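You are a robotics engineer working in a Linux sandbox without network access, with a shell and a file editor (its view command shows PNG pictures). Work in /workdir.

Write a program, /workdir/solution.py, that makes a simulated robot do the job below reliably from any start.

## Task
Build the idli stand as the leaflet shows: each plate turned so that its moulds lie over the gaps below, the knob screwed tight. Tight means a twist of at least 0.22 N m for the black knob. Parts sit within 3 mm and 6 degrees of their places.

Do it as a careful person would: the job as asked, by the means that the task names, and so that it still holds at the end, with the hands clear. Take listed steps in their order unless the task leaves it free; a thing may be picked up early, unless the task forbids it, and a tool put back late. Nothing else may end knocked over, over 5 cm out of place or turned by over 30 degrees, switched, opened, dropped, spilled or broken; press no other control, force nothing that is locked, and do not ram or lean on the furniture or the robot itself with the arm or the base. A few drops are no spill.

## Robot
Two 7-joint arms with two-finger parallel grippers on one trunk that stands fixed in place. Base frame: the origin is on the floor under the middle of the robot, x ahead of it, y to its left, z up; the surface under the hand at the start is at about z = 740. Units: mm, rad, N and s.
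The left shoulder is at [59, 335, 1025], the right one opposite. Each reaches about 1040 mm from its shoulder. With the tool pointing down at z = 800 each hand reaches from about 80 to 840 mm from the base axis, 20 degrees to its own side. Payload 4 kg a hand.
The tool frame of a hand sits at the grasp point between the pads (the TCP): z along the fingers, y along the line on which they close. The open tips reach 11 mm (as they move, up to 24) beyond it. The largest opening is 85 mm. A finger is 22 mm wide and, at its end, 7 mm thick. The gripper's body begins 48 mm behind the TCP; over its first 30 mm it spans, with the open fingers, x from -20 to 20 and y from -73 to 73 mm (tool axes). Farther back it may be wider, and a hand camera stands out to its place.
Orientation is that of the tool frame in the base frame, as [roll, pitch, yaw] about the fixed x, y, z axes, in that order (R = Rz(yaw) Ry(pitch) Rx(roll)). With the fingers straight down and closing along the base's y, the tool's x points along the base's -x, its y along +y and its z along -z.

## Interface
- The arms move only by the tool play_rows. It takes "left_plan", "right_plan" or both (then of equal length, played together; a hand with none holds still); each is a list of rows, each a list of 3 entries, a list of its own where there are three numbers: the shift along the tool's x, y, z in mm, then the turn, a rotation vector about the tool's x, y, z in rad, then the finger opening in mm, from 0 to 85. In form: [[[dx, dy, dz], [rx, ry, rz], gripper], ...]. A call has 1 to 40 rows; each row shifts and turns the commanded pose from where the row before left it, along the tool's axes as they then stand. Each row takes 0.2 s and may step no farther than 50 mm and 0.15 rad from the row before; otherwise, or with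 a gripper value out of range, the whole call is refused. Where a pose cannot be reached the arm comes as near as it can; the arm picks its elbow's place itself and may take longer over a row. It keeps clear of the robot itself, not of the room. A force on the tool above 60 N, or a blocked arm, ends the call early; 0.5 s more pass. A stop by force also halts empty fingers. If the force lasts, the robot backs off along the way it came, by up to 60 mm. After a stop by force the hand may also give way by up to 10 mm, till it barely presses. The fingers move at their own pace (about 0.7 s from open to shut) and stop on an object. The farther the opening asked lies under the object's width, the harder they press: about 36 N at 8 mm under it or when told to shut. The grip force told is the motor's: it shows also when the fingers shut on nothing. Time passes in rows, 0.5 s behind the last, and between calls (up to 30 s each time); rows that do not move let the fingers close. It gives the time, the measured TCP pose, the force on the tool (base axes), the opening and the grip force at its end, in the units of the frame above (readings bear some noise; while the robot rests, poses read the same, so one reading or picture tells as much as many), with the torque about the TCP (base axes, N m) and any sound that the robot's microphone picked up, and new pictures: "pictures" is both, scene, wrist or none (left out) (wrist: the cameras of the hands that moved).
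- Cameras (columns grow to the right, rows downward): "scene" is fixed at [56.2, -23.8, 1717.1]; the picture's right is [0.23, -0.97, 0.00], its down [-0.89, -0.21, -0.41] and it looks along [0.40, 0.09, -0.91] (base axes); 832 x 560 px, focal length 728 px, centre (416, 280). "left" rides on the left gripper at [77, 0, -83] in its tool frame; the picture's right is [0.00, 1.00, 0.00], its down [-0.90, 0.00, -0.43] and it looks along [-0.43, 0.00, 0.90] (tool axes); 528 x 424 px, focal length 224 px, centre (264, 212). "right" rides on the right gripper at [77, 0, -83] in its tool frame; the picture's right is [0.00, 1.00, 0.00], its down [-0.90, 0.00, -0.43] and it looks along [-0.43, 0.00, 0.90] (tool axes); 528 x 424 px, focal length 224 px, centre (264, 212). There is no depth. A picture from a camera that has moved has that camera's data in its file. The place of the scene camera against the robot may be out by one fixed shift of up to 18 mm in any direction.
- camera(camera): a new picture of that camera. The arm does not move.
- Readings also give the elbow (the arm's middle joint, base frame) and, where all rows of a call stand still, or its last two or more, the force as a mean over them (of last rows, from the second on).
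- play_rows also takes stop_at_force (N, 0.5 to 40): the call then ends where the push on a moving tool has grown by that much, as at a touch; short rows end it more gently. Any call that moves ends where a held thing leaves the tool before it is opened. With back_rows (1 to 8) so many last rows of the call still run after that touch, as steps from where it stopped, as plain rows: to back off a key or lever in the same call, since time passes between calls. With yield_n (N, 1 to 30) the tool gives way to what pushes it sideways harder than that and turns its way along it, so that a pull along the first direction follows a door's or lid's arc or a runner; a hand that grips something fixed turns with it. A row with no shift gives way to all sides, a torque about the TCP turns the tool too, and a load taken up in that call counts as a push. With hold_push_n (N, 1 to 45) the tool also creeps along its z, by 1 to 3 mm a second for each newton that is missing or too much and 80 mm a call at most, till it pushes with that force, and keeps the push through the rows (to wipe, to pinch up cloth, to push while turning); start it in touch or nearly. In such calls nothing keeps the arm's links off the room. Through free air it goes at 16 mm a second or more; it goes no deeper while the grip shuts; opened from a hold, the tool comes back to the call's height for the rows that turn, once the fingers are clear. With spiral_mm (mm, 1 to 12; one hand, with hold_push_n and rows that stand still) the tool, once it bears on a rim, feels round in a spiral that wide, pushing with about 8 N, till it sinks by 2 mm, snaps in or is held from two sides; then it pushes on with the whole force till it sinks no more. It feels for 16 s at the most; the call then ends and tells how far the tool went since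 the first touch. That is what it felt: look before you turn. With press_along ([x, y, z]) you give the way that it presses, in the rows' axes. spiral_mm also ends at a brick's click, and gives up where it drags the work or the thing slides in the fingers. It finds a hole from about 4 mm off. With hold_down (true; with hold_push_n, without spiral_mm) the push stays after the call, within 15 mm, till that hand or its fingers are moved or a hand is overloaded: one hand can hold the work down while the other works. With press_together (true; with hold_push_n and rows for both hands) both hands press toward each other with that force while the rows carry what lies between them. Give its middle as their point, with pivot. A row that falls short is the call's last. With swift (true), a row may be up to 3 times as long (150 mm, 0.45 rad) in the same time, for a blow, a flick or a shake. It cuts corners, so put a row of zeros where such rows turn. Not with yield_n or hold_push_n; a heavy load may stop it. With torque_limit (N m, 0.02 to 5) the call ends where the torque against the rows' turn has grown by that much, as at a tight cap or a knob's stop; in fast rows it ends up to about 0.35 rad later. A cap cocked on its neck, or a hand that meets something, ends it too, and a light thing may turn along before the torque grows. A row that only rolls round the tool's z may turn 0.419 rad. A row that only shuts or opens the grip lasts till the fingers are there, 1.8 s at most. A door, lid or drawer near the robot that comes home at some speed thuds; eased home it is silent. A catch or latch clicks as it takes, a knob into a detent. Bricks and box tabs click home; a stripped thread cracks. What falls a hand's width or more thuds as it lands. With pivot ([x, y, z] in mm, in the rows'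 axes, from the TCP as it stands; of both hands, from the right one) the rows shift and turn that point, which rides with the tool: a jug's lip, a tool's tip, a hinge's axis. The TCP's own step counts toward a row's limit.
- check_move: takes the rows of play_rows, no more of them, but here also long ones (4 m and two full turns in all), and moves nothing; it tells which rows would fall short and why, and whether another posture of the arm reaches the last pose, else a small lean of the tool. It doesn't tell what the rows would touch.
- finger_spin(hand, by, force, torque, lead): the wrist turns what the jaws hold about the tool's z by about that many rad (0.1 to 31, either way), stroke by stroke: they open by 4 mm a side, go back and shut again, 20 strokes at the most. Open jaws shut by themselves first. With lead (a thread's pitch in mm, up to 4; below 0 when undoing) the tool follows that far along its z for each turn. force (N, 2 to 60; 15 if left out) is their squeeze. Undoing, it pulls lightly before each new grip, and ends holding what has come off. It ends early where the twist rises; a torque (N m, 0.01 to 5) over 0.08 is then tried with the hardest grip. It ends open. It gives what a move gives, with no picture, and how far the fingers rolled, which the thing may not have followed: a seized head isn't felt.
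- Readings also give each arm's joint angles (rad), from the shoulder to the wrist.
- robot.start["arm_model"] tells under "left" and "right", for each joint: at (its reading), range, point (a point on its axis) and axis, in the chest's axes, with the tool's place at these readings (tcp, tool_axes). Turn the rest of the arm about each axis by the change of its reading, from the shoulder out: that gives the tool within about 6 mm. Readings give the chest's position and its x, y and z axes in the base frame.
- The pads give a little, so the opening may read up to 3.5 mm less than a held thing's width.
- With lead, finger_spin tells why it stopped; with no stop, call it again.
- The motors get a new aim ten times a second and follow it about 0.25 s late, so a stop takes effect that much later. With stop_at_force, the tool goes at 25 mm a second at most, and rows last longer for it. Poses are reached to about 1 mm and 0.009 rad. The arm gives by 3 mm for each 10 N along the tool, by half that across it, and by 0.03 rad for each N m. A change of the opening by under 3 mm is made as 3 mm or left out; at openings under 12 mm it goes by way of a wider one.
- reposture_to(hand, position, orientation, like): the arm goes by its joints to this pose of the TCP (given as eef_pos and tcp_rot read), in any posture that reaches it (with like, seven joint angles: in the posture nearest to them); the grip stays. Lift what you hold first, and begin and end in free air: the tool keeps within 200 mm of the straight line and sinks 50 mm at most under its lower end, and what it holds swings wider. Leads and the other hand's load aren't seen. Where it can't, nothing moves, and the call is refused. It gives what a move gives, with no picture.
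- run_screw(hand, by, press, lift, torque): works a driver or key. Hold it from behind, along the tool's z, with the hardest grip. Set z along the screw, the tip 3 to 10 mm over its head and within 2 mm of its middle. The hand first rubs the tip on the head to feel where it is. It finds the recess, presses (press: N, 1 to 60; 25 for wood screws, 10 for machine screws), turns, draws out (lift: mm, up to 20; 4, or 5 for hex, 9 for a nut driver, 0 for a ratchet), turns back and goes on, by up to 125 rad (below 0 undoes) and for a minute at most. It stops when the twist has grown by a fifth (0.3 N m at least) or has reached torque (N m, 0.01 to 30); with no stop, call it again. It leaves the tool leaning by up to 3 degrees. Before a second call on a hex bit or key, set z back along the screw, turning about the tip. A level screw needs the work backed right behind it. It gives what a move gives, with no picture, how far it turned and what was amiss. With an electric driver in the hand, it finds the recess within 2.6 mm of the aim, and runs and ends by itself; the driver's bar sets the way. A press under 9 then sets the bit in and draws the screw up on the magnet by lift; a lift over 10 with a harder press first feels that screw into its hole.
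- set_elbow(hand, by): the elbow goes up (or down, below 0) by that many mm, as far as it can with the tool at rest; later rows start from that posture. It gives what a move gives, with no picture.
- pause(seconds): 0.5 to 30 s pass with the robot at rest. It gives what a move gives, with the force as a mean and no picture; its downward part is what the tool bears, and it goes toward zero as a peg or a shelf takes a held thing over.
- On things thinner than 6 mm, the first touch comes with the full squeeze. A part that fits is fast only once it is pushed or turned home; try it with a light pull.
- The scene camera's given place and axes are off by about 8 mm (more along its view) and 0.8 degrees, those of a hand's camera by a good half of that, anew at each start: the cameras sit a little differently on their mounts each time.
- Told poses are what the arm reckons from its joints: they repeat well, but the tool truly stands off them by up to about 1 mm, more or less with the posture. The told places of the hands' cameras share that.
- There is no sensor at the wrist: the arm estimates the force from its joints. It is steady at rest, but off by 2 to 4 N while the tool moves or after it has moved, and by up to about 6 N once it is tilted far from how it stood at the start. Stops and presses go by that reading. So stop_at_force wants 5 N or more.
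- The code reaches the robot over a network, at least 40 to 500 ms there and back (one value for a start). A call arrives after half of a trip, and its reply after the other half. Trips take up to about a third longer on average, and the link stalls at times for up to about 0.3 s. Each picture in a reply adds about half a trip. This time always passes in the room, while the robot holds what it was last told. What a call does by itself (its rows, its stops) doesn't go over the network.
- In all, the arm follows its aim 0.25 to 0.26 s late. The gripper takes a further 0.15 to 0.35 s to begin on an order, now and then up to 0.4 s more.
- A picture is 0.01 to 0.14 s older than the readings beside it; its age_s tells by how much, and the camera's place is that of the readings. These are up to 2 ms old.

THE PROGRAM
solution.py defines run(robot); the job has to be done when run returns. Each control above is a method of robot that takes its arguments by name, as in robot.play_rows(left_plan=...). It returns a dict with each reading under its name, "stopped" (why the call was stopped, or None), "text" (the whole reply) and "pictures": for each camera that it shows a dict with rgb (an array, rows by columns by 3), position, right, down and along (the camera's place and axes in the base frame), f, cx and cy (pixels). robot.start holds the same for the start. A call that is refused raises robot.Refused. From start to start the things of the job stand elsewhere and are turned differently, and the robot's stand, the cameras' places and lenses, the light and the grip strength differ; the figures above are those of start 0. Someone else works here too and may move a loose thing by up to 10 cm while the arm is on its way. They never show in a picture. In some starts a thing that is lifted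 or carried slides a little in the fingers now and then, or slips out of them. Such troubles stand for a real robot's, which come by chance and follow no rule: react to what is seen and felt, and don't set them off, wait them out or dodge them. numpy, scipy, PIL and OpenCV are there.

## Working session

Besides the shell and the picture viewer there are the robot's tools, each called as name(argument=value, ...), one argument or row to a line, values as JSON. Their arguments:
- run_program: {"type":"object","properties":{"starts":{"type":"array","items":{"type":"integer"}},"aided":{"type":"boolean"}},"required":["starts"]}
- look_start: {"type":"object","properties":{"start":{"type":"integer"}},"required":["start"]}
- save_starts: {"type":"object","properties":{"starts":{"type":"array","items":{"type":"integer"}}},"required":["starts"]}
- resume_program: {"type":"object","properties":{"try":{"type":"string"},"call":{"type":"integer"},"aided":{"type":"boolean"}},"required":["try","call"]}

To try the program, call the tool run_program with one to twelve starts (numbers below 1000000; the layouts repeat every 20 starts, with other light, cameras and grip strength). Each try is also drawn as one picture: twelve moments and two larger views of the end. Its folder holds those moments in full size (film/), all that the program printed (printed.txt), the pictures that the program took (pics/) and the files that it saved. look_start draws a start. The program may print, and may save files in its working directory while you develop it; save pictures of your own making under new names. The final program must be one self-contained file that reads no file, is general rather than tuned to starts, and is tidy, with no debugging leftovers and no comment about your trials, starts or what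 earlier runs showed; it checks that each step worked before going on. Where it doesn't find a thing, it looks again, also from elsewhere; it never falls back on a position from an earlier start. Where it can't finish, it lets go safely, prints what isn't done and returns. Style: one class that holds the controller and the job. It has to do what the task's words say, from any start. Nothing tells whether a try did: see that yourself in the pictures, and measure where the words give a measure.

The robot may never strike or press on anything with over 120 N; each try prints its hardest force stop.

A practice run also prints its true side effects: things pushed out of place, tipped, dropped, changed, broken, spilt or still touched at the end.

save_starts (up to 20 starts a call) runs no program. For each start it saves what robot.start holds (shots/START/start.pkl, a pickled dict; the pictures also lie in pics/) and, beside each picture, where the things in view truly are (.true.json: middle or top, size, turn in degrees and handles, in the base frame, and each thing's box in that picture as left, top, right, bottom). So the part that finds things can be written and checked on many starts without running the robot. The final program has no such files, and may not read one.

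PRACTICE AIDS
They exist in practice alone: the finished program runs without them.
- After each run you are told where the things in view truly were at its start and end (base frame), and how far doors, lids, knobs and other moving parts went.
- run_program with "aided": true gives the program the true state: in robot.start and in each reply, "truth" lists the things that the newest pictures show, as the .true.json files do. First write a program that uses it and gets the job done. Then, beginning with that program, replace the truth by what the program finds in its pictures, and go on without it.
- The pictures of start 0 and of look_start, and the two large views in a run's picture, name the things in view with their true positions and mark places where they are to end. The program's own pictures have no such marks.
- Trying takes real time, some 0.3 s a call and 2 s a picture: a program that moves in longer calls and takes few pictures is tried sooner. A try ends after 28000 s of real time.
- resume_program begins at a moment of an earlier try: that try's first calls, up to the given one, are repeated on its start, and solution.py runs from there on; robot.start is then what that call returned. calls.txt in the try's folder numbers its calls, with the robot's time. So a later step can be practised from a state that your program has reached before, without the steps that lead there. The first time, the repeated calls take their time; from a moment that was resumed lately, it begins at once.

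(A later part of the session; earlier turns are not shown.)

```bash
cd /workdir/dev; sed -n 860,1276p final.py
```

```text
                        if (index, end_yaw) not in end_rooms:
                            end_rooms[index, end_yaw] = room_at(end)
                        if end_rooms[index, end_yaw] > 5:
                            yield SimpleNamespace(hand=hand, kind=kind, listed=listed, place=place, point=point,
                                                  lean=lean, grasp=grasp, end=end, room=room)

    def plan(self, kind, places, goals, finished=False):
        """The easiest way to take one of the parts to one of the goals; None if there is none."""
        best, least = None, np.inf
        for hand in HANDS:
            options = [option for place in places for option in self.options(hand, kind, place, goals, finished)]
            paths = [[self.above(option.grasp), option.grasp, self.above(option.grasp), self.above(option.end),
                      option.end] for option in options]
            for option, strain in zip(options, self.strains(hand, paths) if options else []):
                from_stand = np.linalg.norm((option.place - self.top)[:2]) - PARTS[kind].radius
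                cost = (2 * strain ** 2 + 0.5 * abs(option.lean) + 0.05 * abs(option.end[3] - option.grasp[3])
                        + 2.5 / option.room + 0.1 * (hand != self.working) + min(from_stand, 130) / 40
                        + 3 * (option.lean != option.end[4]))
                if strain < 1 and cost < least:
                    best, least = option, cost
        return best

    def hemmed_in(self, kind, place):
        """Whether a small part would be hard to take beside the finished stack of plates."""
        over_rod = np.r_[self.top[:2], self.table + ROD], None
        return (kind != "plate" and np.linalg.norm((place - self.top)[:2]) < 170
                and self.plan(kind, [place], [over_rod], finished=True) is None)

    def seat_for(self, kind):
        """The goal on the rod for the next part."""
        level = self.table + self.seat - PARTS[kind].under + (THREAD if kind == "knob" else 0)
        turned = self.top[3] + PLATE_TURN if kind == self.top_kind() else None
        return np.r_[self.top[:2], level], turned

    def free_spots(self, kind):
        """A few places on the bare table, clear of the stand, that both arms reach well."""
        spots, room = MAP[::10, ::10].reshape(-1, 2), self.room[::10, ::10].ravel()
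        for other, places in self.loose.items():
            for place in places:
                room = np.minimum(room, np.linalg.norm(spots - place[:2], axis=1) - PARTS[other].radius)
        room = (room - PARTS[kind].radius) * (np.linalg.norm(spots - self.top[:2], axis=1) > 180)
        costs = np.linalg.norm(spots - [430, 0], axis=1) + 12 * np.maximum(40 - room, 0)
        costs[room < 10] = np.inf
        goals = []
        while len(goals) < 3 and np.isfinite(costs.min()):
            spot = spots[costs.argmin()]
            goals.append((np.r_[spot, self.table], None))
            costs[np.linalg.norm(spots - spot, axis=1) < 60] = np.inf
        return goals

    # ---------------------------------------------------------------------------------- handling

    def pick(self, plan):
        """Take the part, looking at it on the way down.  False if it is not there, moves or is missed."""
        hand, kind, part = plan.hand, plan.kind, PARTS[plan.kind]
        self.use(hand)
        self.opening[hand] = part.width + OPEN_BY
        place, views = plan.place, []
        slack = LOOSE if kind == "plate" else RESTING
        for height in (110, part.height - part.tips + 10, 0):
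            pose = grasp_pose(kind, place, fitting_yaw(kind, place, plan.grasp[3]), plan.lean, self.table)
            if not views:
                arrived = self.travel(hand, raised(pose, height))
            elif height:
                arrived = self.move(hand, raised(pose, height), step=25)
            else:
                in_hand = (place[:3] - pose[:3]) @ tool_axes(*pose[3:])
                arrived = (self.move(hand, raised(pose, 4), step=5, stop_at_force=7)
                           and self.bring(hand, in_hand, place[:3], step=2, stop_at_force=7))
            views.append(self.look(hand))
            seen = locate(views[-1], kind, place, 10, slack, sure=0.3)
            if not arrived or seen is None or (len(views) > 1 and np.linalg.norm((seen - place)[:2]) > 4):
                return False
            place = refine(views, kind, seen, LEVEL if len(views) > 1 and slack is RESTING else slack)
        self.grip(hand, 0)
        seen = locate(self.look(hand), kind, place, 4, slack, sure=0.25)
        if seen is None or not self.holds(hand, kind):
            self.grip(hand, part.width + OPEN_BY)
            return False
        self.loose[kind] = [other for other in self.loose[kind] if other is not plan.listed]
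        self.held = SimpleNamespace(hand=hand, kind=kind, lean=plan.lean, origin=seen, origin_yaw=pose[3])
        self.note_hold(seen)
        return True

    def note_hold(self, place):
        """Keep where the held part is against the tool."""
        tcp, axes = self.measured(self.held.hand)
        self.held.point = axes.T @ (place[:3] - tcp)
        self.held.axes = axes.T @ placed(np.eye(3), np.r_[0, 0, 0, place[3:]]).T

    def held_place(self):
        tcp, axes = self.measured(self.held.hand)
        return place_from(tcp + axes @ self.held.point, axes @ self.held.axes)

    def lift(self):
        """Lift the held part above the rod, drawing a plate out from under the others first."""
        away = (self.held.origin - self.top)[:2]
        out = 170 - np.linalg.norm(away)
        if self.held.kind == "plate" and out > 0:
            self.shift_by(self.held.hand, np.r_[away / np.linalg.norm(away), 0.6] * min(out, 50), step=10)
        return self.rise(self.held.hand) and self.holds(self.held.hand, self.held.kind)

    def check_hold(self, view, allowed):
        """Measure the part's place in the fingers anew.  False if it is gone, askew or has slid more than allowed."""
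        kind, place = self.held.kind, self.held_place()
        slid = drop_of(view, kind, place)
        if slid is None or not self.holds(self.held.hand, kind):
            return False
        place[2] -= slid if slid > 3 or kind == "plate" else 0
        if kind == "plate":
            place = locate(view, kind, place, 4, LOOSE, sure=0.25)
            if place is None:
                return False
        self.note_hold(place)
        return slid <= allowed and not askew(place)

    def lower(self, level, step):
        """Lower the held part's underside to a level.  False if it meets something on the way."""
        drop = self.held_place()[2] - level
        return drop <= 0 or self.shift_by(self.held.hand, [0, 0, -drop], step=step, stop_at_force=6)

    def let_go(self):
        self.grip(self.held.hand, PARTS[self.held.kind].width + OPEN_BY)
        hand, self.held = self.held.hand, None
        self.rise(hand)

    def put_down(self, point, yaw):
        """Set the held part upright on the table.  False if it is lost or does not get down there."""
        held, down = self.held, False
        if self.holds(held.hand, held.kind):
            self.travel(held.hand, pose_for(point + [0, 0, 40], held.point, yaw, held.lean))
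        if self.holds(held.hand, held.kind):
            down = self.lower(self.table + 9, 5) and not self.lower(self.table - 9, 1)
            self.loose[held.kind].append(np.r_[point[:2], self.table, self.held_place()[3], 0, 0])
        if held.kind == "knob":
            self.knob_fell = not down
        self.let_go()
        return down

    def put_back(self):
        self.put_down(np.r_[self.held.origin[:2], self.table], self.held.origin_yaw)

    def stand_up(self, plan):
        """Take a part that lies on its side, by feel as it shows only its end to the hand, and set it down."""
        hand, pose = plan.hand, plan.grasp
        self.use(hand)
        self.opening[hand] = PARTS[plan.kind].width + OPEN_BY
        if (self.travel(hand, raised(pose, 40)) and self.move(hand, raised(pose, 4), step=5, stop_at_force=7)
                and self.bring(hand, np.zeros(3), pose[:3], step=2, stop_at_force=7)):
            self.grip(hand, 0)
            self.held = SimpleNamespace(hand=hand, kind=plan.kind, lean=plan.end[4], origin=plan.place,
                                        origin_yaw=pose[3])
            self.note_hold(plan.place)
            self.put_down(plan.point, plan.end[3])

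    def move_aside(self, kind, places):
        """Try to set one of the parts upright at a free place.  False if no hand can get at it."""
        plan = self.plan(kind, places, self.free_spots(kind))
        if plan is None:
            return False
        if toppled(plan.listed):
            self.stand_up(plan)
        elif self.pick(plan):
            self.lift()
            if self.put_down(plan.point, plan.end[3]):
                return True
        self.survey()
        return True

    def tidy(self, before_plate):
        """Stand up the parts that have fallen, and move away those that a plate would hem in."""
        for _ in range(TRIES):
            untidy = ((kind, place) for kind, places in self.loose.items() for place in places
                      if askew(place) or (before_plate and self.hemmed_in(kind, place)))
            if not any(self.move_aside(kind, [place]) for kind, place in untidy):
                return

    # ---------------------------------------------------------------------------------- building

    def line_up(self, plan):
        """Carry the held part to just above the rod, a plate turned as it must lie.  False if that fails."""
        hand, kind, held = plan.hand, plan.kind, self.held
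        tip, yaw = self.table + ROD - PARTS[kind].under, plan.end[3]
        if not (self.lift() and self.check_hold(self.look(hand), 3 if kind == "plate" else 10)
                and self.travel(hand, pose_for(np.r_[self.top[:2], tip + 28], held.point, yaw, plan.lean))):
            return False
        view = self.look(hand)
        if not self.check_hold(view, 10) or not (kind == "plate" or self.see_stand(view)):
            return False
        turned = self.seat_for(kind)[1]
        if turned is not None:
            yaw += wrap(turned - self.held_place()[3], np.pi / 2)
        return self.move(hand, pose_for(np.r_[self.top[:2], tip + 12], held.point, yaw, plan.lean))

    def thread(self):
        """Lead the held part down the rod till it is felt to rest on its seat.  False if it does not get there."""
        hand, kind = self.held.hand, self.held.kind
        tip, seat = self.table + ROD - PARTS[kind].under, self.seat_for(kind)[0]
        for peck in range(PECKS):
            over = np.r_[seat[:2], tip + 4] + 0.8 * np.sqrt(peck) * heading(2.4 * peck)
            self.bring(hand, self.held.point, over, step=5)
            if self.lower(max(tip - 20, seat[2] + 5), 2):
                for _ in range(3):
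                    if not self.holds(hand, kind) or self.lower(seat[2] + 5, 5):
                        break
                if not self.holds(hand, kind) or self.lower(seat[2] - 12, 1):
                    return False
            level = self.held_place()[2]
            if not self.holds(hand, kind) or level < seat[2] - 7:
                return False
            if level < min((seat[2] + tip) / 2, seat[2] + 12):
                return True
            self.shift_by(hand, [0, 0, max(tip - level, 0) + 4], step=8)
            if not self.check_hold(self.look(hand), 10):
                return False
        return False

    def fell_onto_rod(self, plan):
        """Whether a part that has left the hand over the rod is felt on its seat."""
        hand, hold, seat = plan.hand, holding_point(plan.kind, plan.lean), self.seat_for(plan.kind)[0]
        if np.linalg.norm((self.point_of(hand, hold) - seat)[:2]) > 30:
            return False
        pose, there = pose_for(seat + [0, 0, 2], hold, plan.end[3], plan.lean), False
        if self.travel(hand, self.above(pose)) and self.move(hand, pose, step=6, stop_at_force=10):
            self.grip(hand, 0)
            there = self.holds(hand, plan.kind)
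            self.grip(hand, PARTS[plan.kind].width + OPEN_BY)
        self.rise(hand)
        return there

    def settle_plate(self, plan):
        """See that the plate just put on has its moulds over the gaps below, and turn it if it has not."""
        turned = None if self.to_do.count("plate") == STEPS.count("plate") - 1 else self.top[3] + PLATE_TURN
        self.top = np.r_[self.top[:2], plan.point[2], plan.place[3] + plan.end[3] - plan.grasp[3], 0, 0]
        for _ in range(TRIES):
            if not self.see_stand(self.look(plan.hand)):
                self.survey()
            off = 0 if turned is None else wrap(turned - self.top[3], np.pi / 2)
            if abs(off) < 0.05:
                return
            if self.pick(SimpleNamespace(**{**vars(plan), "place": self.top, "grasp": plan.end})):
                yaw = self.aim[plan.hand][3] + off
                self.move(plan.hand, pose_for(self.held_place()[:3], self.held.point, yaw, plan.lean))
                self.let_go()
            self.rise(plan.hand)
        raise RuntimeError("a plate does not lie with its moulds over the gaps below")

    def put_on(self, plan):
        """Take a part and put it on the stand.  False if it did not get there."""
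        kind, part = plan.kind, PARTS[plan.kind]
        if kind == "plate":
            self.use(plan.hand)
            self.travel(plan.hand, self.above(plan.end))
            if not self.see_stand(self.look(plan.hand)):
                return False
        if not self.pick(plan):
            return False
        if self.line_up(plan) and self.thread():
            self.let_go()
        else:
            self.put_back()
            if not self.fell_onto_rod(plan):
                return False
        self.to_do.pop(0)
        if kind != "knob":
            self.seat += part.height - part.under
        if kind == "plate":
            self.settle_plate(plan)
        return True

    def add(self, kind):
        """Put the next part on the stand, looking over the table again whenever that fails."""
        for _ in range(TRIES):
            if not self.loose[kind]:
                self.survey()
            self.tidy(before_plate=kind == "plate")
            plan = self.plan(kind, [place for place in self.loose[kind] if not askew(place)], [self.seat_for(kind)])
            if plan is not None:
                if self.put_on(plan):
                    return
                self.survey()
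            elif self.working:
                self.park(self.working)
            elif not self.move_aside(kind, self.loose[kind]):
                raise RuntimeError("no hand can get at the " + kind)
        raise RuntimeError("the %s did not go onto the rod" % kind)

    # ---------------------------------------------------------------------------------- screwing

    def plan_strokes(self):
        """The hand, its lean, its first yaw and the stroke with which the knob is best turned."""
        point, options = self.seat_for("knob")[0], []
        for hand in HANDS:
            for lean, stroke in STROKES:
                hold, yaws = holding_point("knob", lean), SIDE[hand] * np.arange(0.4, 4.0, 0.2) + stroke / 2
                paths = [[pose_for(point + [0, 0, up], hold, yaw - share * stroke, lean)
                          for up, share in ((45, 0), (0, 0), (0, 0.33), (0, 0.67), (0, 1))] for yaw in yaws]
                rooms = np.array([min(clearance(pose, 50, self.clutter) for pose in path) for path in paths])
                costs = (self.strains(hand, paths) + 5 / (rooms + 1) + abs(lean) + 0.03 * np.abs(yaws - stroke / 2)
                         + 0.1 * (hand != self.working))
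                options += [SimpleNamespace(cost=cost, hand=hand, lean=lean, yaw=yaw, stroke=stroke, hold=hold,
                                            aside=np.zeros(2)) for cost, yaw in zip(costs, yaws)]
        return min(options, key=lambda option: option.cost)

    def open_round_knob(self, plan, height):
        """Bring the open hand to the start of a stroke, for a knob so high over its seat."""
        point = np.r_[self.top[:2] + plan.aside, self.table + self.seat + height]
        self.move(plan.hand, pose_for(point, plan.hold, plan.yaw, plan.lean))
        before = self.top[:2]
        self.see_stand(self.look(plan.hand))
        # A hand that turns beside the rod's axis walks the stand along, by twice its error each half turn.
        plan.aside = np.clip(plan.aside - (self.top[:2] - before) / 2, -3, 3)
        self.bring(plan.hand, plan.hold, np.r_[self.top[:2] + plan.aside, point[2]])

    def take_knob(self, plan, height, push):
        """Grip the knob and push down on it by so much of the arm's give, so that the stand does not turn along."""
        hand = plan.hand
        self.open_round_knob(plan, height)
        self.grip(hand, 0)
        if not self.holds(hand, "knob"):
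            raise RuntimeError("the knob is not on the rod")
        before = np.array(self.state[hand + "_ft_force"])
        self.shift_by(hand, [0, 0, -push], step=4)
        for _ in range(2):
            sideways = (self.state[hand + "_ft_force"] - before) * [1, 1, 0]
            if np.linalg.norm(sideways) > 3:
                self.shift_by(hand, 0.3 * sideways)

    def turn_knob(self, plan, by):
        """Turn the hand clockwise about the knob.  Gives the twist that it then reads."""
        aim = self.aim[plan.hand]
        axis, turns = aim[:3] + self.aim_axes[plan.hand] @ plan.hold, np.linspace(0, by, int(by / 0.12) + 2)[1:]
        self.move(plan.hand, *[pose_for(axis, plan.hold, aim[3] - turn, aim[4]) for turn in turns])
        return self.state[plan.hand + "_ft_torque"][2]

    def release_knob(self, hand):
        self.shift_by(hand, self.measured(hand)[0] - self.aim[hand][:3], step=4)
        self.grip(hand, PARTS["knob"].width + OPEN_BY)

    def view_knob(self, plan):
        """Hover over the knob and look at it and the stand.  Gives its height over its seat, or None."""
        for _ in range(3):
            before = self.top
            self.use(plan.hand)
            self.opening[plan.hand] = PARTS["knob"].width + OPEN_BY
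            self.travel(plan.hand, pose_for(self.seat_for("knob")[0] + [0, 0, 45], plan.hold, plan.yaw, plan.lean))
            view = self.look(plan.hand)
            if not self.see_stand(view):
                self.survey()
            elif np.linalg.norm((self.top - before)[:2]) < 10:
                drop = drop_of(view, "knob", np.r_[self.top[:2], self.table + self.seat, 0, 0, 0])
                return None if drop is None else -drop
        raise RuntimeError("the stand is not seen")

    def tighten_knob(self, plan):
        """Turn the knob on in small steps till it is firm, or the grip has long done its most.  Gives the twist."""
        steps, most, strained = round(plan.stroke / KNOB_STEP), 0.0, 0.0
        self.open_round_knob(plan, 0)
        zero = np.mean([self.turn_knob(plan, KNOB_STEP) for _ in range(steps)])
        for _ in np.arange(0, 10 * np.pi, plan.stroke):
            self.take_knob(plan, 0, 19)
            twists = []
            while len(twists) < steps and most < FIRM:
                twists.append(self.turn_knob(plan, KNOB_STEP) - zero)
                most = max(most, sum(twists[-READINGS:]) / READINGS)
            self.release_knob(plan.hand)
            strained += plan.stroke * (np.mean(twists) > TIGHT / 2)
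            if most >= FIRM or strained > 3.9 * np.pi:
                break
        return most

    def screw_knob(self):
        """Run the knob down to its seat in whole strokes, and tighten it."""
        plan = self.plan_strokes()
        self.view_knob(plan)
        for turns in np.arange(0, THREAD, plan.stroke / (2 * np.pi)):
            self.take_knob(plan, THREAD - turns, 3)
            self.turn_knob(plan, plan.stroke)
            self.release_knob(plan.hand)
        twist = self.tighten_knob(plan)
        height = self.view_knob(plan)
        if twist < TIGHT:
            raise RuntimeError("the knob takes a twist of only %.2f N m" % twist)
        if height is not None and height > 4:
            raise RuntimeError("the knob is tight but not down on the washer")
        return twist

    # --------------------------------------------------------------------------------------- job

    def build(self):
        """Do the job.  Gives the twist with which the knob was tightened."""
        for hand in HANDS:
            self.park(hand)
        for hand in HANDS:
            self.mount[hand] = rough_mount(self.overview(hand, SURVEY_SPOTS[0]), self.table)
        self.survey()
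        self.table = np.mean([self.calibrate(hand) for hand in HANDS[::-1]])
        self.survey()
        while self.to_do:
            self.add(self.to_do[0])
        return self.screw_knob()

    def run(self):
        try:
            print("The idli stand is built and its knob is tight, at about %.2f N m." % self.build())
        except (RuntimeError, self.robot.Refused) as trouble:
            print("Not finished: %s.  Still to do: %s." % (trouble, ", ".join(self.to_do + ["tighten the knob"])))
            if self.held:
                self.put_back()
            elif self.working and not self.opening[self.working]:
                self.release_knob(self.working)
        if self.working:
            self.park(self.working)


def run(robot):
    IdliStand(robot).run()
```

```bash
cd /workdir/dev; cat p_dbg.py; cat notes.py; ls ../ | head -50; ls ../tries 2>/dev/null | tail -20
```

```text
# ---- development wrapper
import pickle as _pk, sys as _sys, time as _tm
class _Log:
    def __init__(s, robot):
        s._r = robot; s.Refused = robot.Refused; s.start = robot.start; s.log = [('start', {}, s._pack(robot.start), [])]
    def _pack(s, r):
        r = dict(r); r['pictures'] = {k: dict(v, rgb=cv2.imencode('.png', v['rgb'])[1].tobytes()) for k, v in (r.get('pictures') or {}).items()}
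        return r
    def __getattr__(s, n):
        f = getattr(s._r, n)
        def call(**k):
            fr = _sys._getframe(1); st = []
            while fr and fr.f_code.co_name != 'run':
                if fr.f_code.co_name not in ('_w', '<genexpr>'): st.append(fr.f_code.co_name)
                fr = fr.f_back
            r = f(**k); s.log.append((n, k, s._pack(r), st[::-1])); return r
        return call
def _spy(name, after, before=lambda s, *a, **k: None):
    old = getattr(IdliStand, name)
    def _w(s, *a, **k):
        b = before(s, *a, **k); r = old(s, *a, **k); t = after(s, r, b, *a, **k)
        if t is not None: print(name, *t)
        return r
    setattr(IdliStand, name, _w)
_r = lambda x, n=1: np.round(np.asarray(x, float), n).tolist()
_spy('calibrate', lambda s, r, b, h: (h, _r(r), _r(s.mount[h], 5)))
_spy('read_table', lambda s, r, b, v, th: (th, bool(r), None if s.top is None else _r(s.top[:2], 0), {k: [_r(p[:2], 0) + ([_r(p[2], 0), _r(np.linalg.norm(p[4:]), 2)] if askew(p) else []) for p in P] for k, P in s.loose.items()}))
_spy('pick', lambda s, r, b, p: (r, p.kind, p.hand, _r(p.place[:2], 0), p.lean, _r(p.grasp[3:], 2), _r(p.end[3], 2), _r(p.room), _r(s.held.origin, 3) if r else ''))
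_spy('check_hold', lambda s, r, b, v, al: (r, s.held.kind, _r(s.held_place()[:3] - b[:3]), _r(s.held_place()[4:], 3)), lambda s, *a: s.held_place())
_spy('thread', lambda s, r, b: (r, s.held.kind, _r(s.held_place()[2] - s.seat_for(s.held.kind)[0][2]), 'pecks', sum(1 for l in s.robot.log[b:] if l[2].get('stopped')) - 1), lambda s: len(s.robot.log))
_spy('settle_plate', lambda s, r, b, *a: (_r(np.degrees(wrap(s.top[3] - b - np.pi / 4, np.pi / 2))) if s.to_do.count('plate') < 3 else 0.0,), lambda s, *a: s.top[3])
_spy('put_down', lambda s, r, b, p, y: (r, _r(p, 0)))
_spy('turn_knob', lambda s, r, b, p, by: (_r(by, 2), r, s.state[p.hand + '_ft_force'][2], _r(s.top[:2], 1), _r(np.degrees(s.top[3]), 0), _r(p.aside)))
_spy('view_knob', lambda s, r, b, *a: (r, _r(s.top[:2], 0), _r(np.degrees(s.top[3]), 0)))
_spy('stand_up', lambda s, r, b, p: (p.kind, p.hand, _r(p.place, 2), _r(p.lean, 2), _r(p.grasp[3:], 2), _r(p.end[3:], 2), _r(p.room)))
_spy('look_near', lambda s, r, b, k, p, kn: (k, _r(p, 0), s.working, [(_r(a, 2), _r(np.linalg.norm(q[4:]), 1)) for a, q in sorted(r, key=lambda e: -e[0])[:2]]))
_run = run
def run(robot):
    w = _Log(robot)
    import builtins
    out = []; real = builtins.print
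    def pr(*a):
        out.append('%d ' % (len(w.log) - 1) + ' '.join(map(str, a)))
    globals()['print'] = pr
    try: _run(w)
    finally:
        _pk.dump(w.log, open('log.pkl', 'wb')); open('notes.txt', 'w').write('\n'.join(out) + '\n'); real(out[-1])
# one-screen summary of runs
import sys,glob,re,numpy as np
for d in sorted(glob.glob('/workdir/runs/%s*'%sys.argv[1]),key=lambda d:int(d.split('start')[1])):
    try: N=open(d+'/notes.txt').read().splitlines()
    except Exception: print(d,'no notes'); continue
    w=[l.split() for l in N]
    pecks=[(x[3][:2],int(x[-1])) for x in w if x[1]=='thread']
    print(d.split('/')[-1],N[-1][:130])
    print('  pecks',[p for k,p in pecks],'seat',[float(x[4]) for x in w if x[1]=='thread'],'settle',[x[2] for x in w if x[1]=='settle_plate'],'surveys',sum(x[1]=='read_table' for x in w),'aside',sum(x[1]=='put_down' for x in w))
    for l,x in zip(N,w):
        if (x[1] in('pick','check_hold','thread','put_down') and x[2]=='False') or (x[1]=='read_table' and x[3]=='False'): print('   !',l[:170])
    vk=[l.split('view_knob')[1] for l in N if 'view_knob' in l]
    sm=[x for x in w if x[1]=='turn_knob' and float(x[2])<1]
    print('  knob',vk,'small steps',len(sm),'aside',sm[-1][-2:] if sm else '')
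__pycache__
dev
pics
runs
shots
solution.py
start0
```

run_program(
  starts=[60,61,62,63,64,65,66,67,68,69,70,71],
  aided=true,
)

```text
start 60: the program ran to its end; ended at 831 s after 584 calls; force stops 0; side effects: none; picture: runs/031_start60/film.png
truly, at the start (base frame, mm): idli stand foot middle [509.0, -12.0, 823.0], turned -93.0 degrees; spacer sleeve middle [341.0, -10.0, 751.0], turned 113.0 degrees; idli plate middle [333.0, 221.0, 752.0], turned 105.0 degrees; spacer sleeve middle [354.0, 79.0, 751.0], turned 94.0 degrees; idli plate middle [316.0, -232.0, 752.0], turned -91.0 degrees; spacer sleeve middle [410.0, 94.0, 751.0], turned -153.0 degrees; idli plate middle [550.0, 231.0, 752.0], turned 74.0 degrees; spacer sleeve middle [243.0, 7.0, 751.0], turned -111.0 degrees; idli plate middle [532.0, -213.0, 752.0], turned 132.0 degrees; red washer middle [386.0, 7.0, 742.0], turned -23.0 degrees; black knob middle [362.0, -89.0, 755.0], turned 169.0 degrees; chilli chutney middle [480.0, -431.0, 757.0], turned -65.0 degrees; samosa middle [400.0, -430.0, 757.0], turned 21.0 degrees; leaflet middle [787.0, 8.0, 873.0], turned -96.0 degrees; steel tray middle [395.0, -470.0, 745.0], turned 90.0 degrees; samosa middle [315.0, -431.0, 757.0], turned 7.0 degrees
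truly, at the end (base frame, mm): idli stand foot middle [512.0, -13.0, 823.0], turned -96.0 degrees; idli plate middle [512.0, -13.0, 842.0], turned 121.0 degrees; idli plate middle [512.0, -13.0, 876.0], turned -103.0 degrees; idli plate middle [512.0, -13.0, 774.0], turned 30.0 degrees; idli plate middle [512.0, -13.0, 808.0], turned 166.0 degrees; black knob middle [512.0, -13.0, 909.0], turned 99.0 degrees; samosa middle [391.0, -510.0, 757.0], turned -166.0 degrees; fennel cup middle [290.0, 490.0, 761.0], turned 170.0 degrees; samosa middle [305.0, -510.0, 757.0], turned -180.0 degrees; samosa middle [400.0, -430.0, 757.0], turned 21.0 degrees; samosa middle [315.0, -431.0, 757.0], turned 7.0 degrees; steel tray middle [395.0, -470.0, 745.0], turned 90.0 degrees; turmeric cup middle [298.0, 582.0, 761.0], turned 130.0 degrees; mint chutney middle [480.0, -509.0, 757.0], turned -90.0 degrees; chilli chutney middle [480.0, -431.0, 757.0], turned -65.0 degrees; spice tin lid middle [465.0, 490.0, 756.0], turned 90.0 degrees
582 The idli stand is built and its knob is tight, at about 0.46 N m.

start 61: the program ran to its end; ended at 1303 s after 761 calls; force stops 0; side effects: none; picture: runs/031_start61/film.png
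truly, at the start (base frame, mm): idli stand foot middle [416.0, -2.0, 823.0], turned -83.0 degrees; spacer sleeve middle [306.0, 53.0, 751.0], turned 18.0 degrees; idli plate middle [327.0, 192.0, 752.0], turned 108.0 degrees; spacer sleeve middle [537.0, 85.0, 751.0], turned 164.0 degrees; idli plate middle [344.0, -240.0, 752.0], turned 162.0 degrees; spacer sleeve middle [624.0, 28.0, 751.0], turned 119.0 degrees; idli plate middle [556.0, 209.0, 752.0], turned 82.0 degrees; spacer sleeve middle [297.0, -56.0, 751.0], turned -173.0 degrees; idli plate middle [541.0, -217.0, 752.0], turned 123.0 degrees; red washer middle [557.0, -32.0, 742.0], turned 106.0 degrees; black knob middle [258.0, 21.0, 755.0], turned -99.0 degrees; chilli chutney middle [480.0, -431.0, 757.0], turned -65.0 degrees; samosa middle [400.0, -430.0, 757.0], turned 21.0 degrees; steel tray middle [395.0, -470.0, 745.0], turned 90.0 degrees; samosa middle [316.0, -430.0, 757.0], turned 7.0 degrees; mint chutney middle [480.0, -509.0, 757.0], turned -90.0 degrees
truly, at the end (base frame, mm): idli stand foot middle [416.0, -5.0, 823.0], turned 130.0 degrees; idli plate middle [416.0, -5.0, 876.0], turned -47.0 degrees; spacer sleeve middle [416.0, -5.0, 866.0], turned 17.0 degrees; idli plate middle [416.0, -5.0, 808.0], turned 43.0 degrees; spacer sleeve middle [415.0, -5.0, 797.0], turned -22.0 degrees; idli plate middle [416.0, -5.0, 774.0], turned -91.0 degrees; idli plate middle [416.0, -5.0, 842.0], turned -2.0 degrees; red washer middle [416.0, -5.0, 891.0], turned -40.0 degrees; black knob middle [416.0, -5.0, 909.0], turned 66.0 degrees; samosa middle [391.0, -510.0, 757.0], turned -166.0 degrees; fennel cup middle [290.0, 490.0, 761.0], turned 170.0 degrees; samosa middle [306.0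, -510.0, 757.0], turned -180.0 degrees; samosa middle [400.0, -430.0, 757.0], turned 21.0 degrees; samosa middle [316.0, -430.0, 757.0], turned 7.0 degrees; steel tray middle [395.0, -470.0, 745.0], turned 90.0 degrees; mint chutney middle [480.0, -509.0, 757.0], turned -90.0 degrees
759 The idli stand is built and its knob is tight, at about 0.35 N m.

start 62: the program ran to its end; ended at 949 s after 598 calls; force stops 0; side effects: none; picture: runs/031_start62/film.png
truly, at the start (base frame, mm): idli stand foot middle [508.0, -45.0, 823.0], turned 90.0 degrees; spacer sleeve middle [312.0, -34.0, 751.0], turned -82.0 degrees; idli plate middle [383.0, 199.0, 752.0], turned -166.0 degrees; spacer sleeve middle [404.0, -117.0, 751.0], turned -31.0 degrees; idli plate middle [370.0, -251.0, 752.0], turned 93.0 degrees; spacer sleeve middle [514.0, 62.0, 751.0], turned 71.0 degrees; idli plate middle [598.0, 236.0, 752.0], turned 90.0 degrees; spacer sleeve middle [275.0, -81.0, 751.0], turned 160.0 degrees; idli plate middle [588.0, -276.0, 752.0], turned 122.0 degrees; red washer middle [455.0, 69.0, 742.0], turned 121.0 degrees; black knob middle [570.0, 78.0, 755.0], turned 143.0 degrees; spice tin lid middle [515.0, 440.0, 756.0], turned 90.0 degrees; fennel cup middle [340.0, 440.0, 761.0], turned 170.0 degrees
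truly, at the end (base frame, mm): idli stand foot middle [507.0, -48.0, 823.0], turned 82.0 degrees; idli plate middle [506.0, -48.0, 808.0], turned 94.0 degrees; idli plate middle [507.0, -48.0, 876.0], turned 96.0 degrees; idli plate middle [506.0, -48.0, 774.0], turned 48.0 degrees; idli plate middle [507.0, -48.0, 842.0], turned 140.0 degrees; red washer middle [506.0, -48.0, 891.0], turned 126.0 degrees; black knob middle [507.0, -48.0, 909.0], turned 109.0 degrees; fennel cup middle [340.0, 440.0, 761.0], turned 170.0 degrees; samosa middle [365.0, -481.0, 757.0], turned 7.0 degrees; turmeric cup middle [348.0, 532.0, 761.0], turned 130.0 degrees; samosa middle [355.0, -560.0, 757.0], turned -180.0 degrees; samosa middle [450.0, -480.0, 757.0], turned 21.0 degrees; samosa middle [441.0, -560.0, 757.0], turned -166.0 degrees; steel tray middle [445.0, -520.0, 745.0], turned 90.0 degrees; mustard cup middle [340.0, 624.0, 761.0], turned 90.0 degrees; chilli chutney middle [530.0, -481.0, 757.0], turned -65.0 degrees
596 The idli stand is built and its knob is tight, at about 0.47 N m.

start 63: the program ran to its end; ended at 942 s after 597 calls; force stops 0; side effects: none; picture: runs/031_start63/film.png
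truly, at the start (base frame, mm): idli stand foot middle [475.0, 96.0, 823.0], turned 90.0 degrees; spacer sleeve middle [365.0, 41.0, 751.0], turned 158.0 degrees; idli plate middle [383.0, 326.0, 752.0], turned 108.0 degrees; spacer sleeve middle [282.0, 106.0, 751.0], turned -98.0 degrees; idli plate middle [355.0, -138.0, 752.0], turned -3.0 degrees; spacer sleeve middle [594.0, 94.0, 751.0], turned 60.0 degrees; idli plate middle [599.0, 277.0, 752.0], turned 96.0 degrees; spacer sleeve middle [291.0, 49.0, 751.0], turned -140.0 degrees; idli plate middle [581.0, -145.0, 752.0], turned 120.0 degrees; red washer middle [359.0, 94.0, 742.0], turned -2.0 degrees; black knob middle [349.0, -11.0, 755.0], turned 14.0 degrees; samosa middle [450.0, -330.0, 757.0], turned 21.0 degrees; chilli chutney middle [530.0, -331.0, 757.0], turned -65.0 degrees; samosa middle [365.0, -331.0, 757.0], turned 7.0 degrees; steel tray middle [445.0, -370.0, 745.0], turned 90.0 degrees; leaflet middle [823.0, 191.0, 873.0], turned -95.0 degrees
truly, at the end (base frame, mm): idli stand foot middle [475.0, 94.0, 823.0], turned 85.0 degrees; idli plate middle [475.0, 94.0, 876.0], turned 74.0 degrees; idli plate middle [475.0, 94.0, 808.0], turned 73.0 degrees; idli plate middle [475.0, 94.0, 842.0], turned 118.0 degrees; idli plate middle [475.0, 95.0, 774.0], turned 117.0 degrees; red washer middle [475.0, 94.0, 891.0], turned -19.0 degrees; black knob middle [475.0, 94.0, 909.0], turned -72.0 degrees; samosa middle [355.0, -410.0, 757.0], turned -180.0 degrees; fennel cup middle [340.0, 590.0, 761.0], turned 170.0 degrees; samosa middle [441.0, -410.0, 757.0], turned -166.0 degrees; samosa middle [365.0, -331.0, 757.0], turned 7.0 degrees; steel tray middle [445.0, -370.0, 745.0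], turned 90.0 degrees; samosa middle [450.0, -330.0, 757.0], turned 21.0 degrees; mint chutney middle [530.0, -409.0, 757.0], turned -90.0 degrees; turmeric cup middle [348.0, 682.0, 761.0], turned 130.0 degrees; spice tin lid middle [515.0, 590.0, 756.0], turned 90.0 degrees
595 The idli stand is built and its knob is tight, at about 0.46 N m.

start 64: the program ran to its end; ended at 1204 s after 677 calls; force stops 0; side effects: none; picture: runs/031_start64/film.png
truly, at the start (base frame, mm): idli stand foot middle [441.0, 17.0, 823.0], turned 88.0 degrees; spacer sleeve middle [294.0, 43.0, 751.0], turned 48.0 degrees; idli plate middle [319.0, 229.0, 752.0], turned -2.0 degrees; spacer sleeve middle [582.0, -17.0, 751.0], turned -71.0 degrees; idli plate middle [344.0, -213.0, 752.0], turned 164.0 degrees; spacer sleeve middle [336.0, 115.0, 751.0], turned 171.0 degrees; idli plate middle [530.0, 207.0, 752.0], turned 84.0 degrees; spacer sleeve middle [384.0, 110.0, 751.0], turned 104.0 degrees; idli plate middle [541.0, -185.0, 752.0], turned 138.0 degrees; red washer middle [239.0, 36.0, 742.0], turned -161.0 degrees; black knob middle [315.0, -43.0, 755.0], turned -66.0 degrees; chilli chutney middle [480.0, -431.0, 757.0], turned -65.0 degrees; spice tin lid middle [465.0, 490.0, 756.0], turned 90.0 degrees; samosa middle [400.0, -430.0, 757.0], turned 21.0 degrees; leaflet middle [778.0, -56.0, 873.0], turned -91.0 degrees; steel tray middle [395.0, -470.0, 745.0], turned 90.0 degrees
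truly, at the end (base frame, mm): idli plate middle [437.0, 20.0, 876.0], turned -32.0 degrees; idli plate middle [437.0, 19.0, 842.0], turned 102.0 degrees; idli plate middle [437.0, 20.0, 808.0], turned -33.0 degrees; idli plate middle [437.0, 19.0, 774.0], turned 102.0 degrees; red washer middle [437.0, 20.0, 891.0], turned 119.0 degrees; black knob middle [437.0, 20.0, 909.0], turned 170.0 degrees; samosa middle [391.0, -510.0, 757.0], turned -166.0 degrees; fennel cup middle [290.0, 490.0, 761.0], turned 170.0 degrees; samosa middle [400.0, -430.0, 757.0], turned 21.0 degrees; samosa middle [306.0, -510.0, 757.0], turned -180.0 degrees; samosa middle [316.0, -430.0, 757.0], turned 7.0 degrees; steel tray middle [395.0, -470.0, 745.0], turned 90.0 degrees; mint chutney middle [480.0, -509.0, 757.0], turned -90.0 degrees; turmeric cup middle [298.0, 582.0, 761.0], turned 130.0 degrees; chilli chutney middle [480.0, -431.0, 757.0], turned -65.0 degrees; spice tin lid middle [465.0, 490.0, 756.0], turned 90.0 degrees
675 The idli stand is built and its knob is tight, at about 0.46 N m.

start 65: the program ran to its end; ended at 853 s after 563 calls; force stops 0; side effects: none; picture: runs/031_start65/film.png
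truly, at the start (base frame, mm): idli stand foot middle [557.0, 25.0, 823.0], turned -170.0 degrees; spacer sleeve middle [251.0, 29.0, 751.0], turned 50.0 degrees; idli plate middle [333.0, 206.0, 752.0], turned 115.0 degrees; spacer sleeve middle [278.0, -26.0, 751.0], turned -4.0 degrees; idli plate middle [357.0, -192.0, 752.0], turned 147.0 degrees; spacer sleeve middle [449.0, 28.0, 751.0], turned -78.0 degrees; idli plate middle [556.0, 211.0, 752.0], turned 75.0 degrees; spacer sleeve middle [403.0, -6.0, 751.0], turned -58.0 degrees; idli plate middle [540.0, -231.0, 752.0], turned 121.0 degrees; red washer middle [330.0, 47.0, 742.0], turned 101.0 degrees; black knob middle [323.0, -25.0, 755.0], turned -171.0 degrees; spice tin lid middle [465.0, 490.0, 756.0], turned 90.0 degrees; leaflet middle [783.0, 26.0, 873.0], turned -86.0 degrees; fennel cup middle [290.0, 490.0, 761.0], turned 170.0 degrees; chilli chutney middle [480.0, -431.0, 757.0], turned -65.0 degrees; samosa middle [400.0, -430.0, 757.0], turned 21.0 degrees
truly, at the end (base frame, mm): idli plate middle [559.0, 25.0, 842.0], turned 122.0 degrees; idli plate middle [559.0, 25.0, 876.0], turned 77.0 degrees; red washer middle [560.0, 25.0, 891.0], turned 96.0 degrees; black knob middle [559.0, 26.0, 909.0], turned 148.0 degrees; fennel cup middle [290.0, 490.0, 761.0], turned 170.0 degrees; samosa middle [391.0, -510.0, 757.0], turned -166.0 degrees; samosa middle [306.0, -510.0, 757.0], turned -180.0 degrees; samosa middle [400.0, -430.0, 757.0], turned 21.0 degrees; samosa middle [316.0, -430.0, 757.0], turned 7.0 degrees; steel tray middle [395.0, -470.0, 745.0], turned 90.0 degrees; turmeric cup middle [298.0, 582.0, 761.0], turned 130.0 degrees; mint chutney middle [480.0, -509.0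, 757.0], turned -90.0 degrees; chilli chutney middle [480.0, -431.0, 757.0], turned -65.0 degrees; spice tin lid middle [465.0, 490.0, 756.0], turned 90.0 degrees; mustard cup middle [290.0, 674.0, 761.0], turned 90.0 degrees; spice tin middle [465.0, 720.0, 766.0], turned 90.0 degrees
561 The idli stand is built and its knob is tight, at about 0.48 N m.

start 66: the program ran to its end; ended at 991 s after 684 calls; force stops 0; side effects: none; picture: runs/031_start66/film.png
truly, at the start (base frame, mm): idli stand foot middle [537.0, 108.0, 823.0], turned 178.0 degrees; spacer sleeve middle [321.0, 120.0, 751.0], turned 163.0 degrees; idli plate middle [340.0, 300.0, 752.0], turned 110.0 degrees; spacer sleeve middle [430.0, 28.0, 751.0], turned 63.0 degrees; idli plate middle [339.0, -111.0, 752.0], turned 154.0 degrees; spacer sleeve middle [223.0, 104.0, 751.0], turned 54.0 degrees; idli plate middle [556.0, 292.0, 752.0], turned 74.0 degrees; spacer sleeve middle [369.0, 142.0, 751.0], turned 175.0 degrees; idli plate middle [540.0, -146.0, 752.0], turned 116.0 degrees; red washer middle [375.0, 33.0, 742.0], turned -56.0 degrees; black knob middle [295.0, 69.0, 755.0], turned -153.0 degrees; chilli chutney middle [480.0, -331.0, 757.0], turned -65.0 degrees; samosa middle [400.0, -330.0, 757.0], turned 21.0 degrees; spice tin lid middle [465.0, 590.0, 756.0], turned 90.0 degrees; mint chutney middle [480.0, -409.0, 757.0], turned -90.0 degrees; steel tray middle [395.0, -370.0, 745.0], turned 90.0 degrees
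truly, at the end (base frame, mm): idli stand foot middle [533.0, 109.0, 823.0], turned 69.0 degrees; idli plate middle [534.0, 110.0, 808.0], turned -100.0 degrees; idli plate middle [534.0, 110.0, 842.0], turned 35.0 degrees; idli plate middle [533.0, 110.0, 774.0], turned -54.0 degrees; idli plate middle [534.0, 109.0, 876.0], turned -11.0 degrees; red washer middle [534.0, 110.0, 891.0], turned -177.0 degrees; black knob middle [533.0, 109.0, 909.0], turned 21.0 degrees; samosa middle [391.0, -410.0, 757.0], turned -166.0 degrees; samosa middle [306.0, -410.0, 757.0], turned -180.0 degrees; fennel cup middle [290.0, 590.0, 761.0], turned 170.0 degrees; mint chutney middle [480.0, -409.0, 757.0], turned -90.0 degrees; steel tray middle [395.0, -370.0, 745.0], turned 90.0 degrees; samosa middle [400.0, -330.0, 757.0], turned 21.0 degrees; samosa middle [316.0, -330.0, 757.0], turned 7.0 degrees; spice tin lid middle [465.0, 590.0, 756.0], turned 90.0 degrees; chilli chutney middle [480.0, -331.0, 757.0], turned -65.0 degrees
682 The idli stand is built and its knob is tight, at about 0.36 N m.

start 67: the program ran to its end; ended at 1172 s after 799 calls; force stops 0; side effects: none; picture: runs/031_start67/film.png
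truly, at the start (base frame, mm): idli stand foot middle [455.0, 15.0, 823.0], turned 86.0 degrees; spacer sleeve middle [586.0, 70.0, 751.0], turned 68.0 degrees; idli plate middle [359.0, 259.0, 752.0], turned 97.0 degrees; spacer sleeve middle [353.0, -3.0, 751.0], turned -156.0 degrees; idli plate middle [353.0, -219.0, 752.0], turned 161.0 degrees; spacer sleeve middle [223.0, -81.0, 751.0], turned 95.0 degrees; idli plate middle [555.0, 205.0, 752.0], turned 2.0 degrees; spacer sleeve middle [325.0, 107.0, 751.0], turned -30.0 degrees; idli plate middle [530.0, -205.0, 752.0], turned 128.0 degrees; red washer middle [610.0, -46.0, 742.0], turned 103.0 degrees; black knob middle [292.0, -24.0, 755.0], turned -58.0 degrees; chilli chutney middle [480.0, -431.0, 757.0], turned -65.0 degrees; samosa middle [400.0, -430.0, 757.0], turned 21.0 degrees; leaflet middle [778.0, -69.0, 873.0], turned -96.0 degrees; steel tray middle [395.0, -470.0, 745.0], turned 90.0 degrees; samosa middle [316.0, -430.0, 757.0], turned 7.0 degrees
truly, at the end (base frame, mm): idli stand foot middle [452.0, 12.0, 823.0], turned -35.0 degrees; idli plate middle [452.0, 12.0, 774.0], turned -112.0 degrees; idli plate middle [452.0, 12.0, 842.0], turned 67.0 degrees; spacer sleeve middle [452.0, 12.0, 866.0], turned -23.0 degrees; idli plate middle [452.0, 12.0, 808.0], turned -157.0 degrees; idli plate middle [452.0, 12.0, 876.0], turned 22.0 degrees; red washer middle [452.0, 12.0, 891.0], turned 9.0 degrees; black knob middle [452.0, 12.0, 909.0], turned 119.0 degrees; samosa middle [391.0, -510.0, 757.0], turned -166.0 degrees; fennel cup middle [290.0, 490.0, 761.0], turned 170.0 degrees; samosa middle [400.0, -430.0, 757.0], turned 21.0 degrees; samosa middle [306.0, -510.0, 757.0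], turned -180.0 degrees; samosa middle [316.0, -430.0, 757.0], turned 7.0 degrees; steel tray middle [395.0, -470.0, 745.0], turned 90.0 degrees; mint chutney middle [480.0, -509.0, 757.0], turned -90.0 degrees; turmeric cup middle [298.0, 582.0, 761.0], turned 130.0 degrees
797 The idli stand is built and its knob is tight, at about 0.42 N m.

start 68: the program ran to its end; ended at 977 s after 546 calls; force stops 0; side effects: idli plate3 on the floor; picture: runs/031_start68/film.png
truly, at the start (base frame, mm): idli stand foot middle [583.0, 14.0, 823.0], turned 87.0 degrees; spacer sleeve middle [397.0, -60.0, 751.0], turned 85.0 degrees; idli plate middle [438.0, 208.0, 752.0], turned 106.0 degrees; spacer sleeve middle [399.0, -20.0, 751.0], turned 60.0 degrees; idli plate middle [407.0, -256.0, 752.0], turned 6.0 degrees; spacer sleeve middle [439.0, -104.0, 751.0], turned -112.0 degrees; idli plate middle [646.0, 223.0, 752.0], turned 83.0 degrees; spacer sleeve middle [684.0, 21.0, 751.0], turned 3.0 degrees; idli plate middle [634.0, -259.0, 752.0], turned -22.0 degrees; red washer middle [612.0, -84.0, 742.0], turned -179.0 degrees; black knob middle [466.0, -45.0, 755.0], turned 156.0 degrees; samosa middle [500.0, -430.0, 757.0], turned 21.0 degrees; samosa middle [416.0, -430.0, 757.0], turned 7.0 degrees; chilli chutney middle [580.0, -431.0, 757.0], turned -65.0 degrees; steel tray middle [495.0, -470.0, 745.0], turned 90.0 degrees; samosa middle [491.0, -510.0, 757.0], turned -166.0 degrees
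truly, at the end (base frame, mm): idli stand foot middle [584.0, 16.0, 823.0], turned 87.0 degrees; spacer sleeve middle [584.0, 16.0, 866.0], turned 102.0 degrees; idli plate middle [584.0, 16.0, 774.0], turned 57.0 degrees; idli plate middle [584.0, 17.0, 808.0], turned 103.0 degrees; idli plate middle [584.0, 17.0, 842.0], turned 59.0 degrees; idli plate middle [292.0, -115.0, 12.0], turned 72.0 degrees; red washer middle [400.0, 44.0, 742.0], turned 155.0 degrees; black knob middle [466.0, -45.0, 755.0], turned 156.0 degrees; fennel cup middle [390.0, 490.0, 761.0], turned 170.0 degrees; samosa middle [406.0, -510.0, 757.0], turned -180.0 degrees; samosa middle [416.0, -430.0, 757.0], turned 7.0 degrees; samosa middle [491.0, -510.0, 757.0], turned -166.0 degrees; samosa middle [500.0, -430.0, 757.0], turned 21.0 degrees; steel tray middle [495.0, -470.0, 745.0], turned 90.0 degrees; spice tin lid middle [565.0, 490.0, 756.0], turned 90.0 degrees; mint chutney middle [580.0, -509.0, 757.0], turned -90.0 degrees
544 Not finished: the next plate is nowhere to be seen.  Still to do: plate, washer, knob, tighten the knob.

start 69: the program ran to its end; ended at 838 s after 575 calls; force stops 0; side effects: none; picture: runs/031_start69/film.png
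truly, at the start (base frame, mm): idli stand foot middle [473.0, 28.0, 823.0], turned 89.0 degrees; spacer sleeve middle [289.0, 60.0, 751.0], turned 6.0 degrees; idli plate middle [340.0, 194.0, 752.0], turned 176.0 degrees; spacer sleeve middle [271.0, 8.0, 751.0], turned 118.0 degrees; idli plate middle [351.0, -238.0, 752.0], turned 146.0 degrees; spacer sleeve middle [596.0, 4.0, 751.0], turned 116.0 degrees; idli plate middle [554.0, 226.0, 752.0], turned 69.0 degrees; spacer sleeve middle [263.0, -73.0, 751.0], turned 115.0 degrees; idli plate middle [545.0, -206.0, 752.0], turned 130.0 degrees; red washer middle [341.0, 59.0, 742.0], turned 61.0 degrees; black knob middle [360.0, -71.0, 755.0], turned 77.0 degrees; samosa middle [400.0, -430.0, 757.0], turned 21.0 degrees; chilli chutney middle [480.0, -431.0, 757.0], turned -65.0 degrees; leaflet middle [797.0, 9.0, 873.0], turned -84.0 degrees; samosa middle [316.0, -430.0, 757.0], turned 7.0 degrees; spice tin lid middle [465.0, 490.0, 756.0], turned 90.0 degrees
truly, at the end (base frame, mm): idli stand foot middle [476.0, 29.0, 823.0], turned 84.0 degrees; idli plate middle [477.0, 29.0, 842.0], turned 164.0 degrees; idli plate middle [477.0, 29.0, 808.0], turned -151.0 degrees; idli plate middle [477.0, 29.0, 876.0], turned 30.0 degrees; idli plate middle [476.0, 29.0, 774.0], turned 163.0 degrees; black knob middle [476.0, 29.0, 909.0], turned -8.0 degrees; samosa middle [391.0, -510.0, 757.0], turned -166.0 degrees; fennel cup middle [290.0, 490.0, 761.0], turned 170.0 degrees; samosa middle [306.0, -510.0, 757.0], turned -180.0 degrees; samosa middle [400.0, -430.0, 757.0], turned 21.0 degrees; samosa middle [316.0, -430.0, 757.0], turned 7.0 degrees; steel tray middle [395.0, -470.0, 745.0], turned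 90.0 degrees; mint chutney middle [480.0, -509.0, 757.0], turned -90.0 degrees; turmeric cup middle [298.0, 582.0, 761.0], turned 130.0 degrees; chilli chutney middle [480.0, -431.0, 757.0], turned -65.0 degrees; spice tin lid middle [465.0, 490.0, 756.0], turned 90.0 degrees
573 The idli stand is built and its knob is tight, at about 0.50 N m.

start 70: the program ran to its end; ended at 1027 s after 727 calls; force stops 0; side effects: none; picture: runs/031_start70/film.png
truly, at the start (base frame, mm): idli stand foot middle [455.0, 100.0, 823.0], turned 90.0 degrees; spacer sleeve middle [326.0, 78.0, 751.0], turned 47.0 degrees; idli plate middle [336.0, 286.0, 752.0], turned 177.0 degrees; spacer sleeve middle [584.0, 146.0, 751.0], turned 113.0 degrees; idli plate middle [334.0, -125.0, 752.0], turned 157.0 degrees; spacer sleeve middle [360.0, 129.0, 751.0], turned -168.0 degrees; idli plate middle [526.0, 330.0, 752.0], turned 87.0 degrees; spacer sleeve middle [256.0, 155.0, 751.0], turned 109.0 degrees; idli plate middle [531.0, -97.0, 752.0], turned 135.0 degrees; red washer middle [300.0, 140.0, 742.0], turned -159.0 degrees; black knob middle [560.0, 98.0, 755.0], turned 8.0 degrees; leaflet middle [781.0, 156.0, 873.0], turned -88.0 degrees; spice tin lid middle [465.0, 590.0, 756.0], turned 90.0 degrees; samosa middle [400.0, -330.0, 757.0], turned 21.0 degrees; samosa middle [316.0, -330.0, 757.0], turned 7.0 degrees; chilli chutney middle [480.0, -331.0, 757.0], turned -65.0 degrees
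truly, at the end (base frame, mm): idli stand foot middle [455.0, 97.0, 823.0], turned 82.0 degrees; idli plate middle [455.0, 97.0, 876.0], turned 128.0 degrees; spacer sleeve middle [455.0, 97.0, 831.0], turned 137.0 degrees; idli plate middle [455.0, 96.0, 808.0], turned -142.0 degrees; idli plate middle [455.0, 97.0, 774.0], turned 82.0 degrees; idli plate middle [455.0, 98.0, 842.0], turned 83.0 degrees; red washer middle [455.0, 97.0, 891.0], turned -168.0 degrees; black knob middle [455.0, 97.0, 909.0], turned -79.0 degrees; samosa middle [391.0, -410.0, 757.0], turned -166.0 degrees; samosa middle [306.0, -410.0, 757.0], turned -180.0 degrees; mint chutney middle [480.0, -409.0, 757.0], turned -90.0 degrees; steel tray middle [395.0, -370.0, 745.0], turned 90.0 degrees; samosa middle [400.0, -330.0, 757.0], turned 21.0 degrees; samosa middle [316.0, -330.0, 757.0], turned 7.0 degrees; spice tin lid middle [465.0, 590.0, 756.0], turned 90.0 degrees; chilli chutney middle [480.0, -331.0, 757.0], turned -65.0 degrees
725 The idli stand is built and its knob is tight, at about 0.47 N m.

start 71: the program ran to its end; ended at 510 s after 297 calls; force stops 0; side effects: none; picture: runs/031_start71/film.png
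truly, at the start (base frame, mm): idli stand foot middle [660.0, -6.0, 823.0], turned 176.0 degrees; spacer sleeve middle [318.0, -60.0, 751.0], turned -175.0 degrees; idli plate middle [412.0, 274.0, 752.0], turned -166.0 degrees; spacer sleeve middle [409.0, -87.0, 751.0], turned -162.0 degrees; idli plate middle [448.0, -240.0, 752.0], turned 150.0 degrees; spacer sleeve middle [400.0, -38.0, 751.0], turned -158.0 degrees; idli plate middle [645.0, 185.0, 752.0], turned 116.0 degrees; spacer sleeve middle [466.0, 128.0, 751.0], turned 84.0 degrees; idli plate middle [657.0, -226.0, 752.0], turned 130.0 degrees; red washer middle [493.0, 75.0, 742.0], turned 38.0 degrees; black knob middle [508.0, -11.0, 755.0], turned -110.0 degrees; samosa middle [500.0, -430.0, 757.0], turned 21.0 degrees; chilli chutney middle [580.0, -431.0, 757.0], turned -65.0 degrees; samosa middle [416.0, -430.0, 757.0], turned 7.0 degrees; steel tray middle [495.0, -470.0, 745.0], turned 90.0 degrees; samosa middle [491.0, -510.0, 757.0], turned -166.0 degrees
truly, at the end (base frame, mm): idli stand foot middle [661.0, -6.0, 823.0], turned 176.0 degrees; spacer sleeve middle [318.0, -60.0, 751.0], turned -175.0 degrees; idli plate middle [662.0, -7.0, 842.0], turned 104.0 degrees; idli plate middle [662.0, -6.0, 808.0], turned 148.0 degrees; idli plate middle [662.0, -6.0, 774.0], turned 102.0 degrees; idli plate middle [657.0, -226.0, 752.0], turned 130.0 degrees; black knob middle [508.0, -11.0, 755.0], turned -110.0 degrees; samosa middle [406.0, -510.0, 757.0], turned -180.0 degrees; samosa middle [416.0, -430.0, 757.0], turned 7.0 degrees; samosa middle [491.0, -510.0, 757.0], turned -166.0 degrees; samosa middle [500.0, -430.0, 757.0], turned 21.0 degrees; steel tray middle [495.0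, -470.0, 745.0], turned 90.0 degrees; spice tin lid middle [565.0, 490.0, 756.0], turned 90.0 degrees; mint chutney middle [580.0, -509.0, 757.0], turned -90.0 degrees; chilli chutney middle [580.0, -431.0, 757.0], turned -65.0 degrees
297 Not finished: no hand can get at the sleeve.  Still to do: sleeve, plate, washer, knob, tighten the knob.
```

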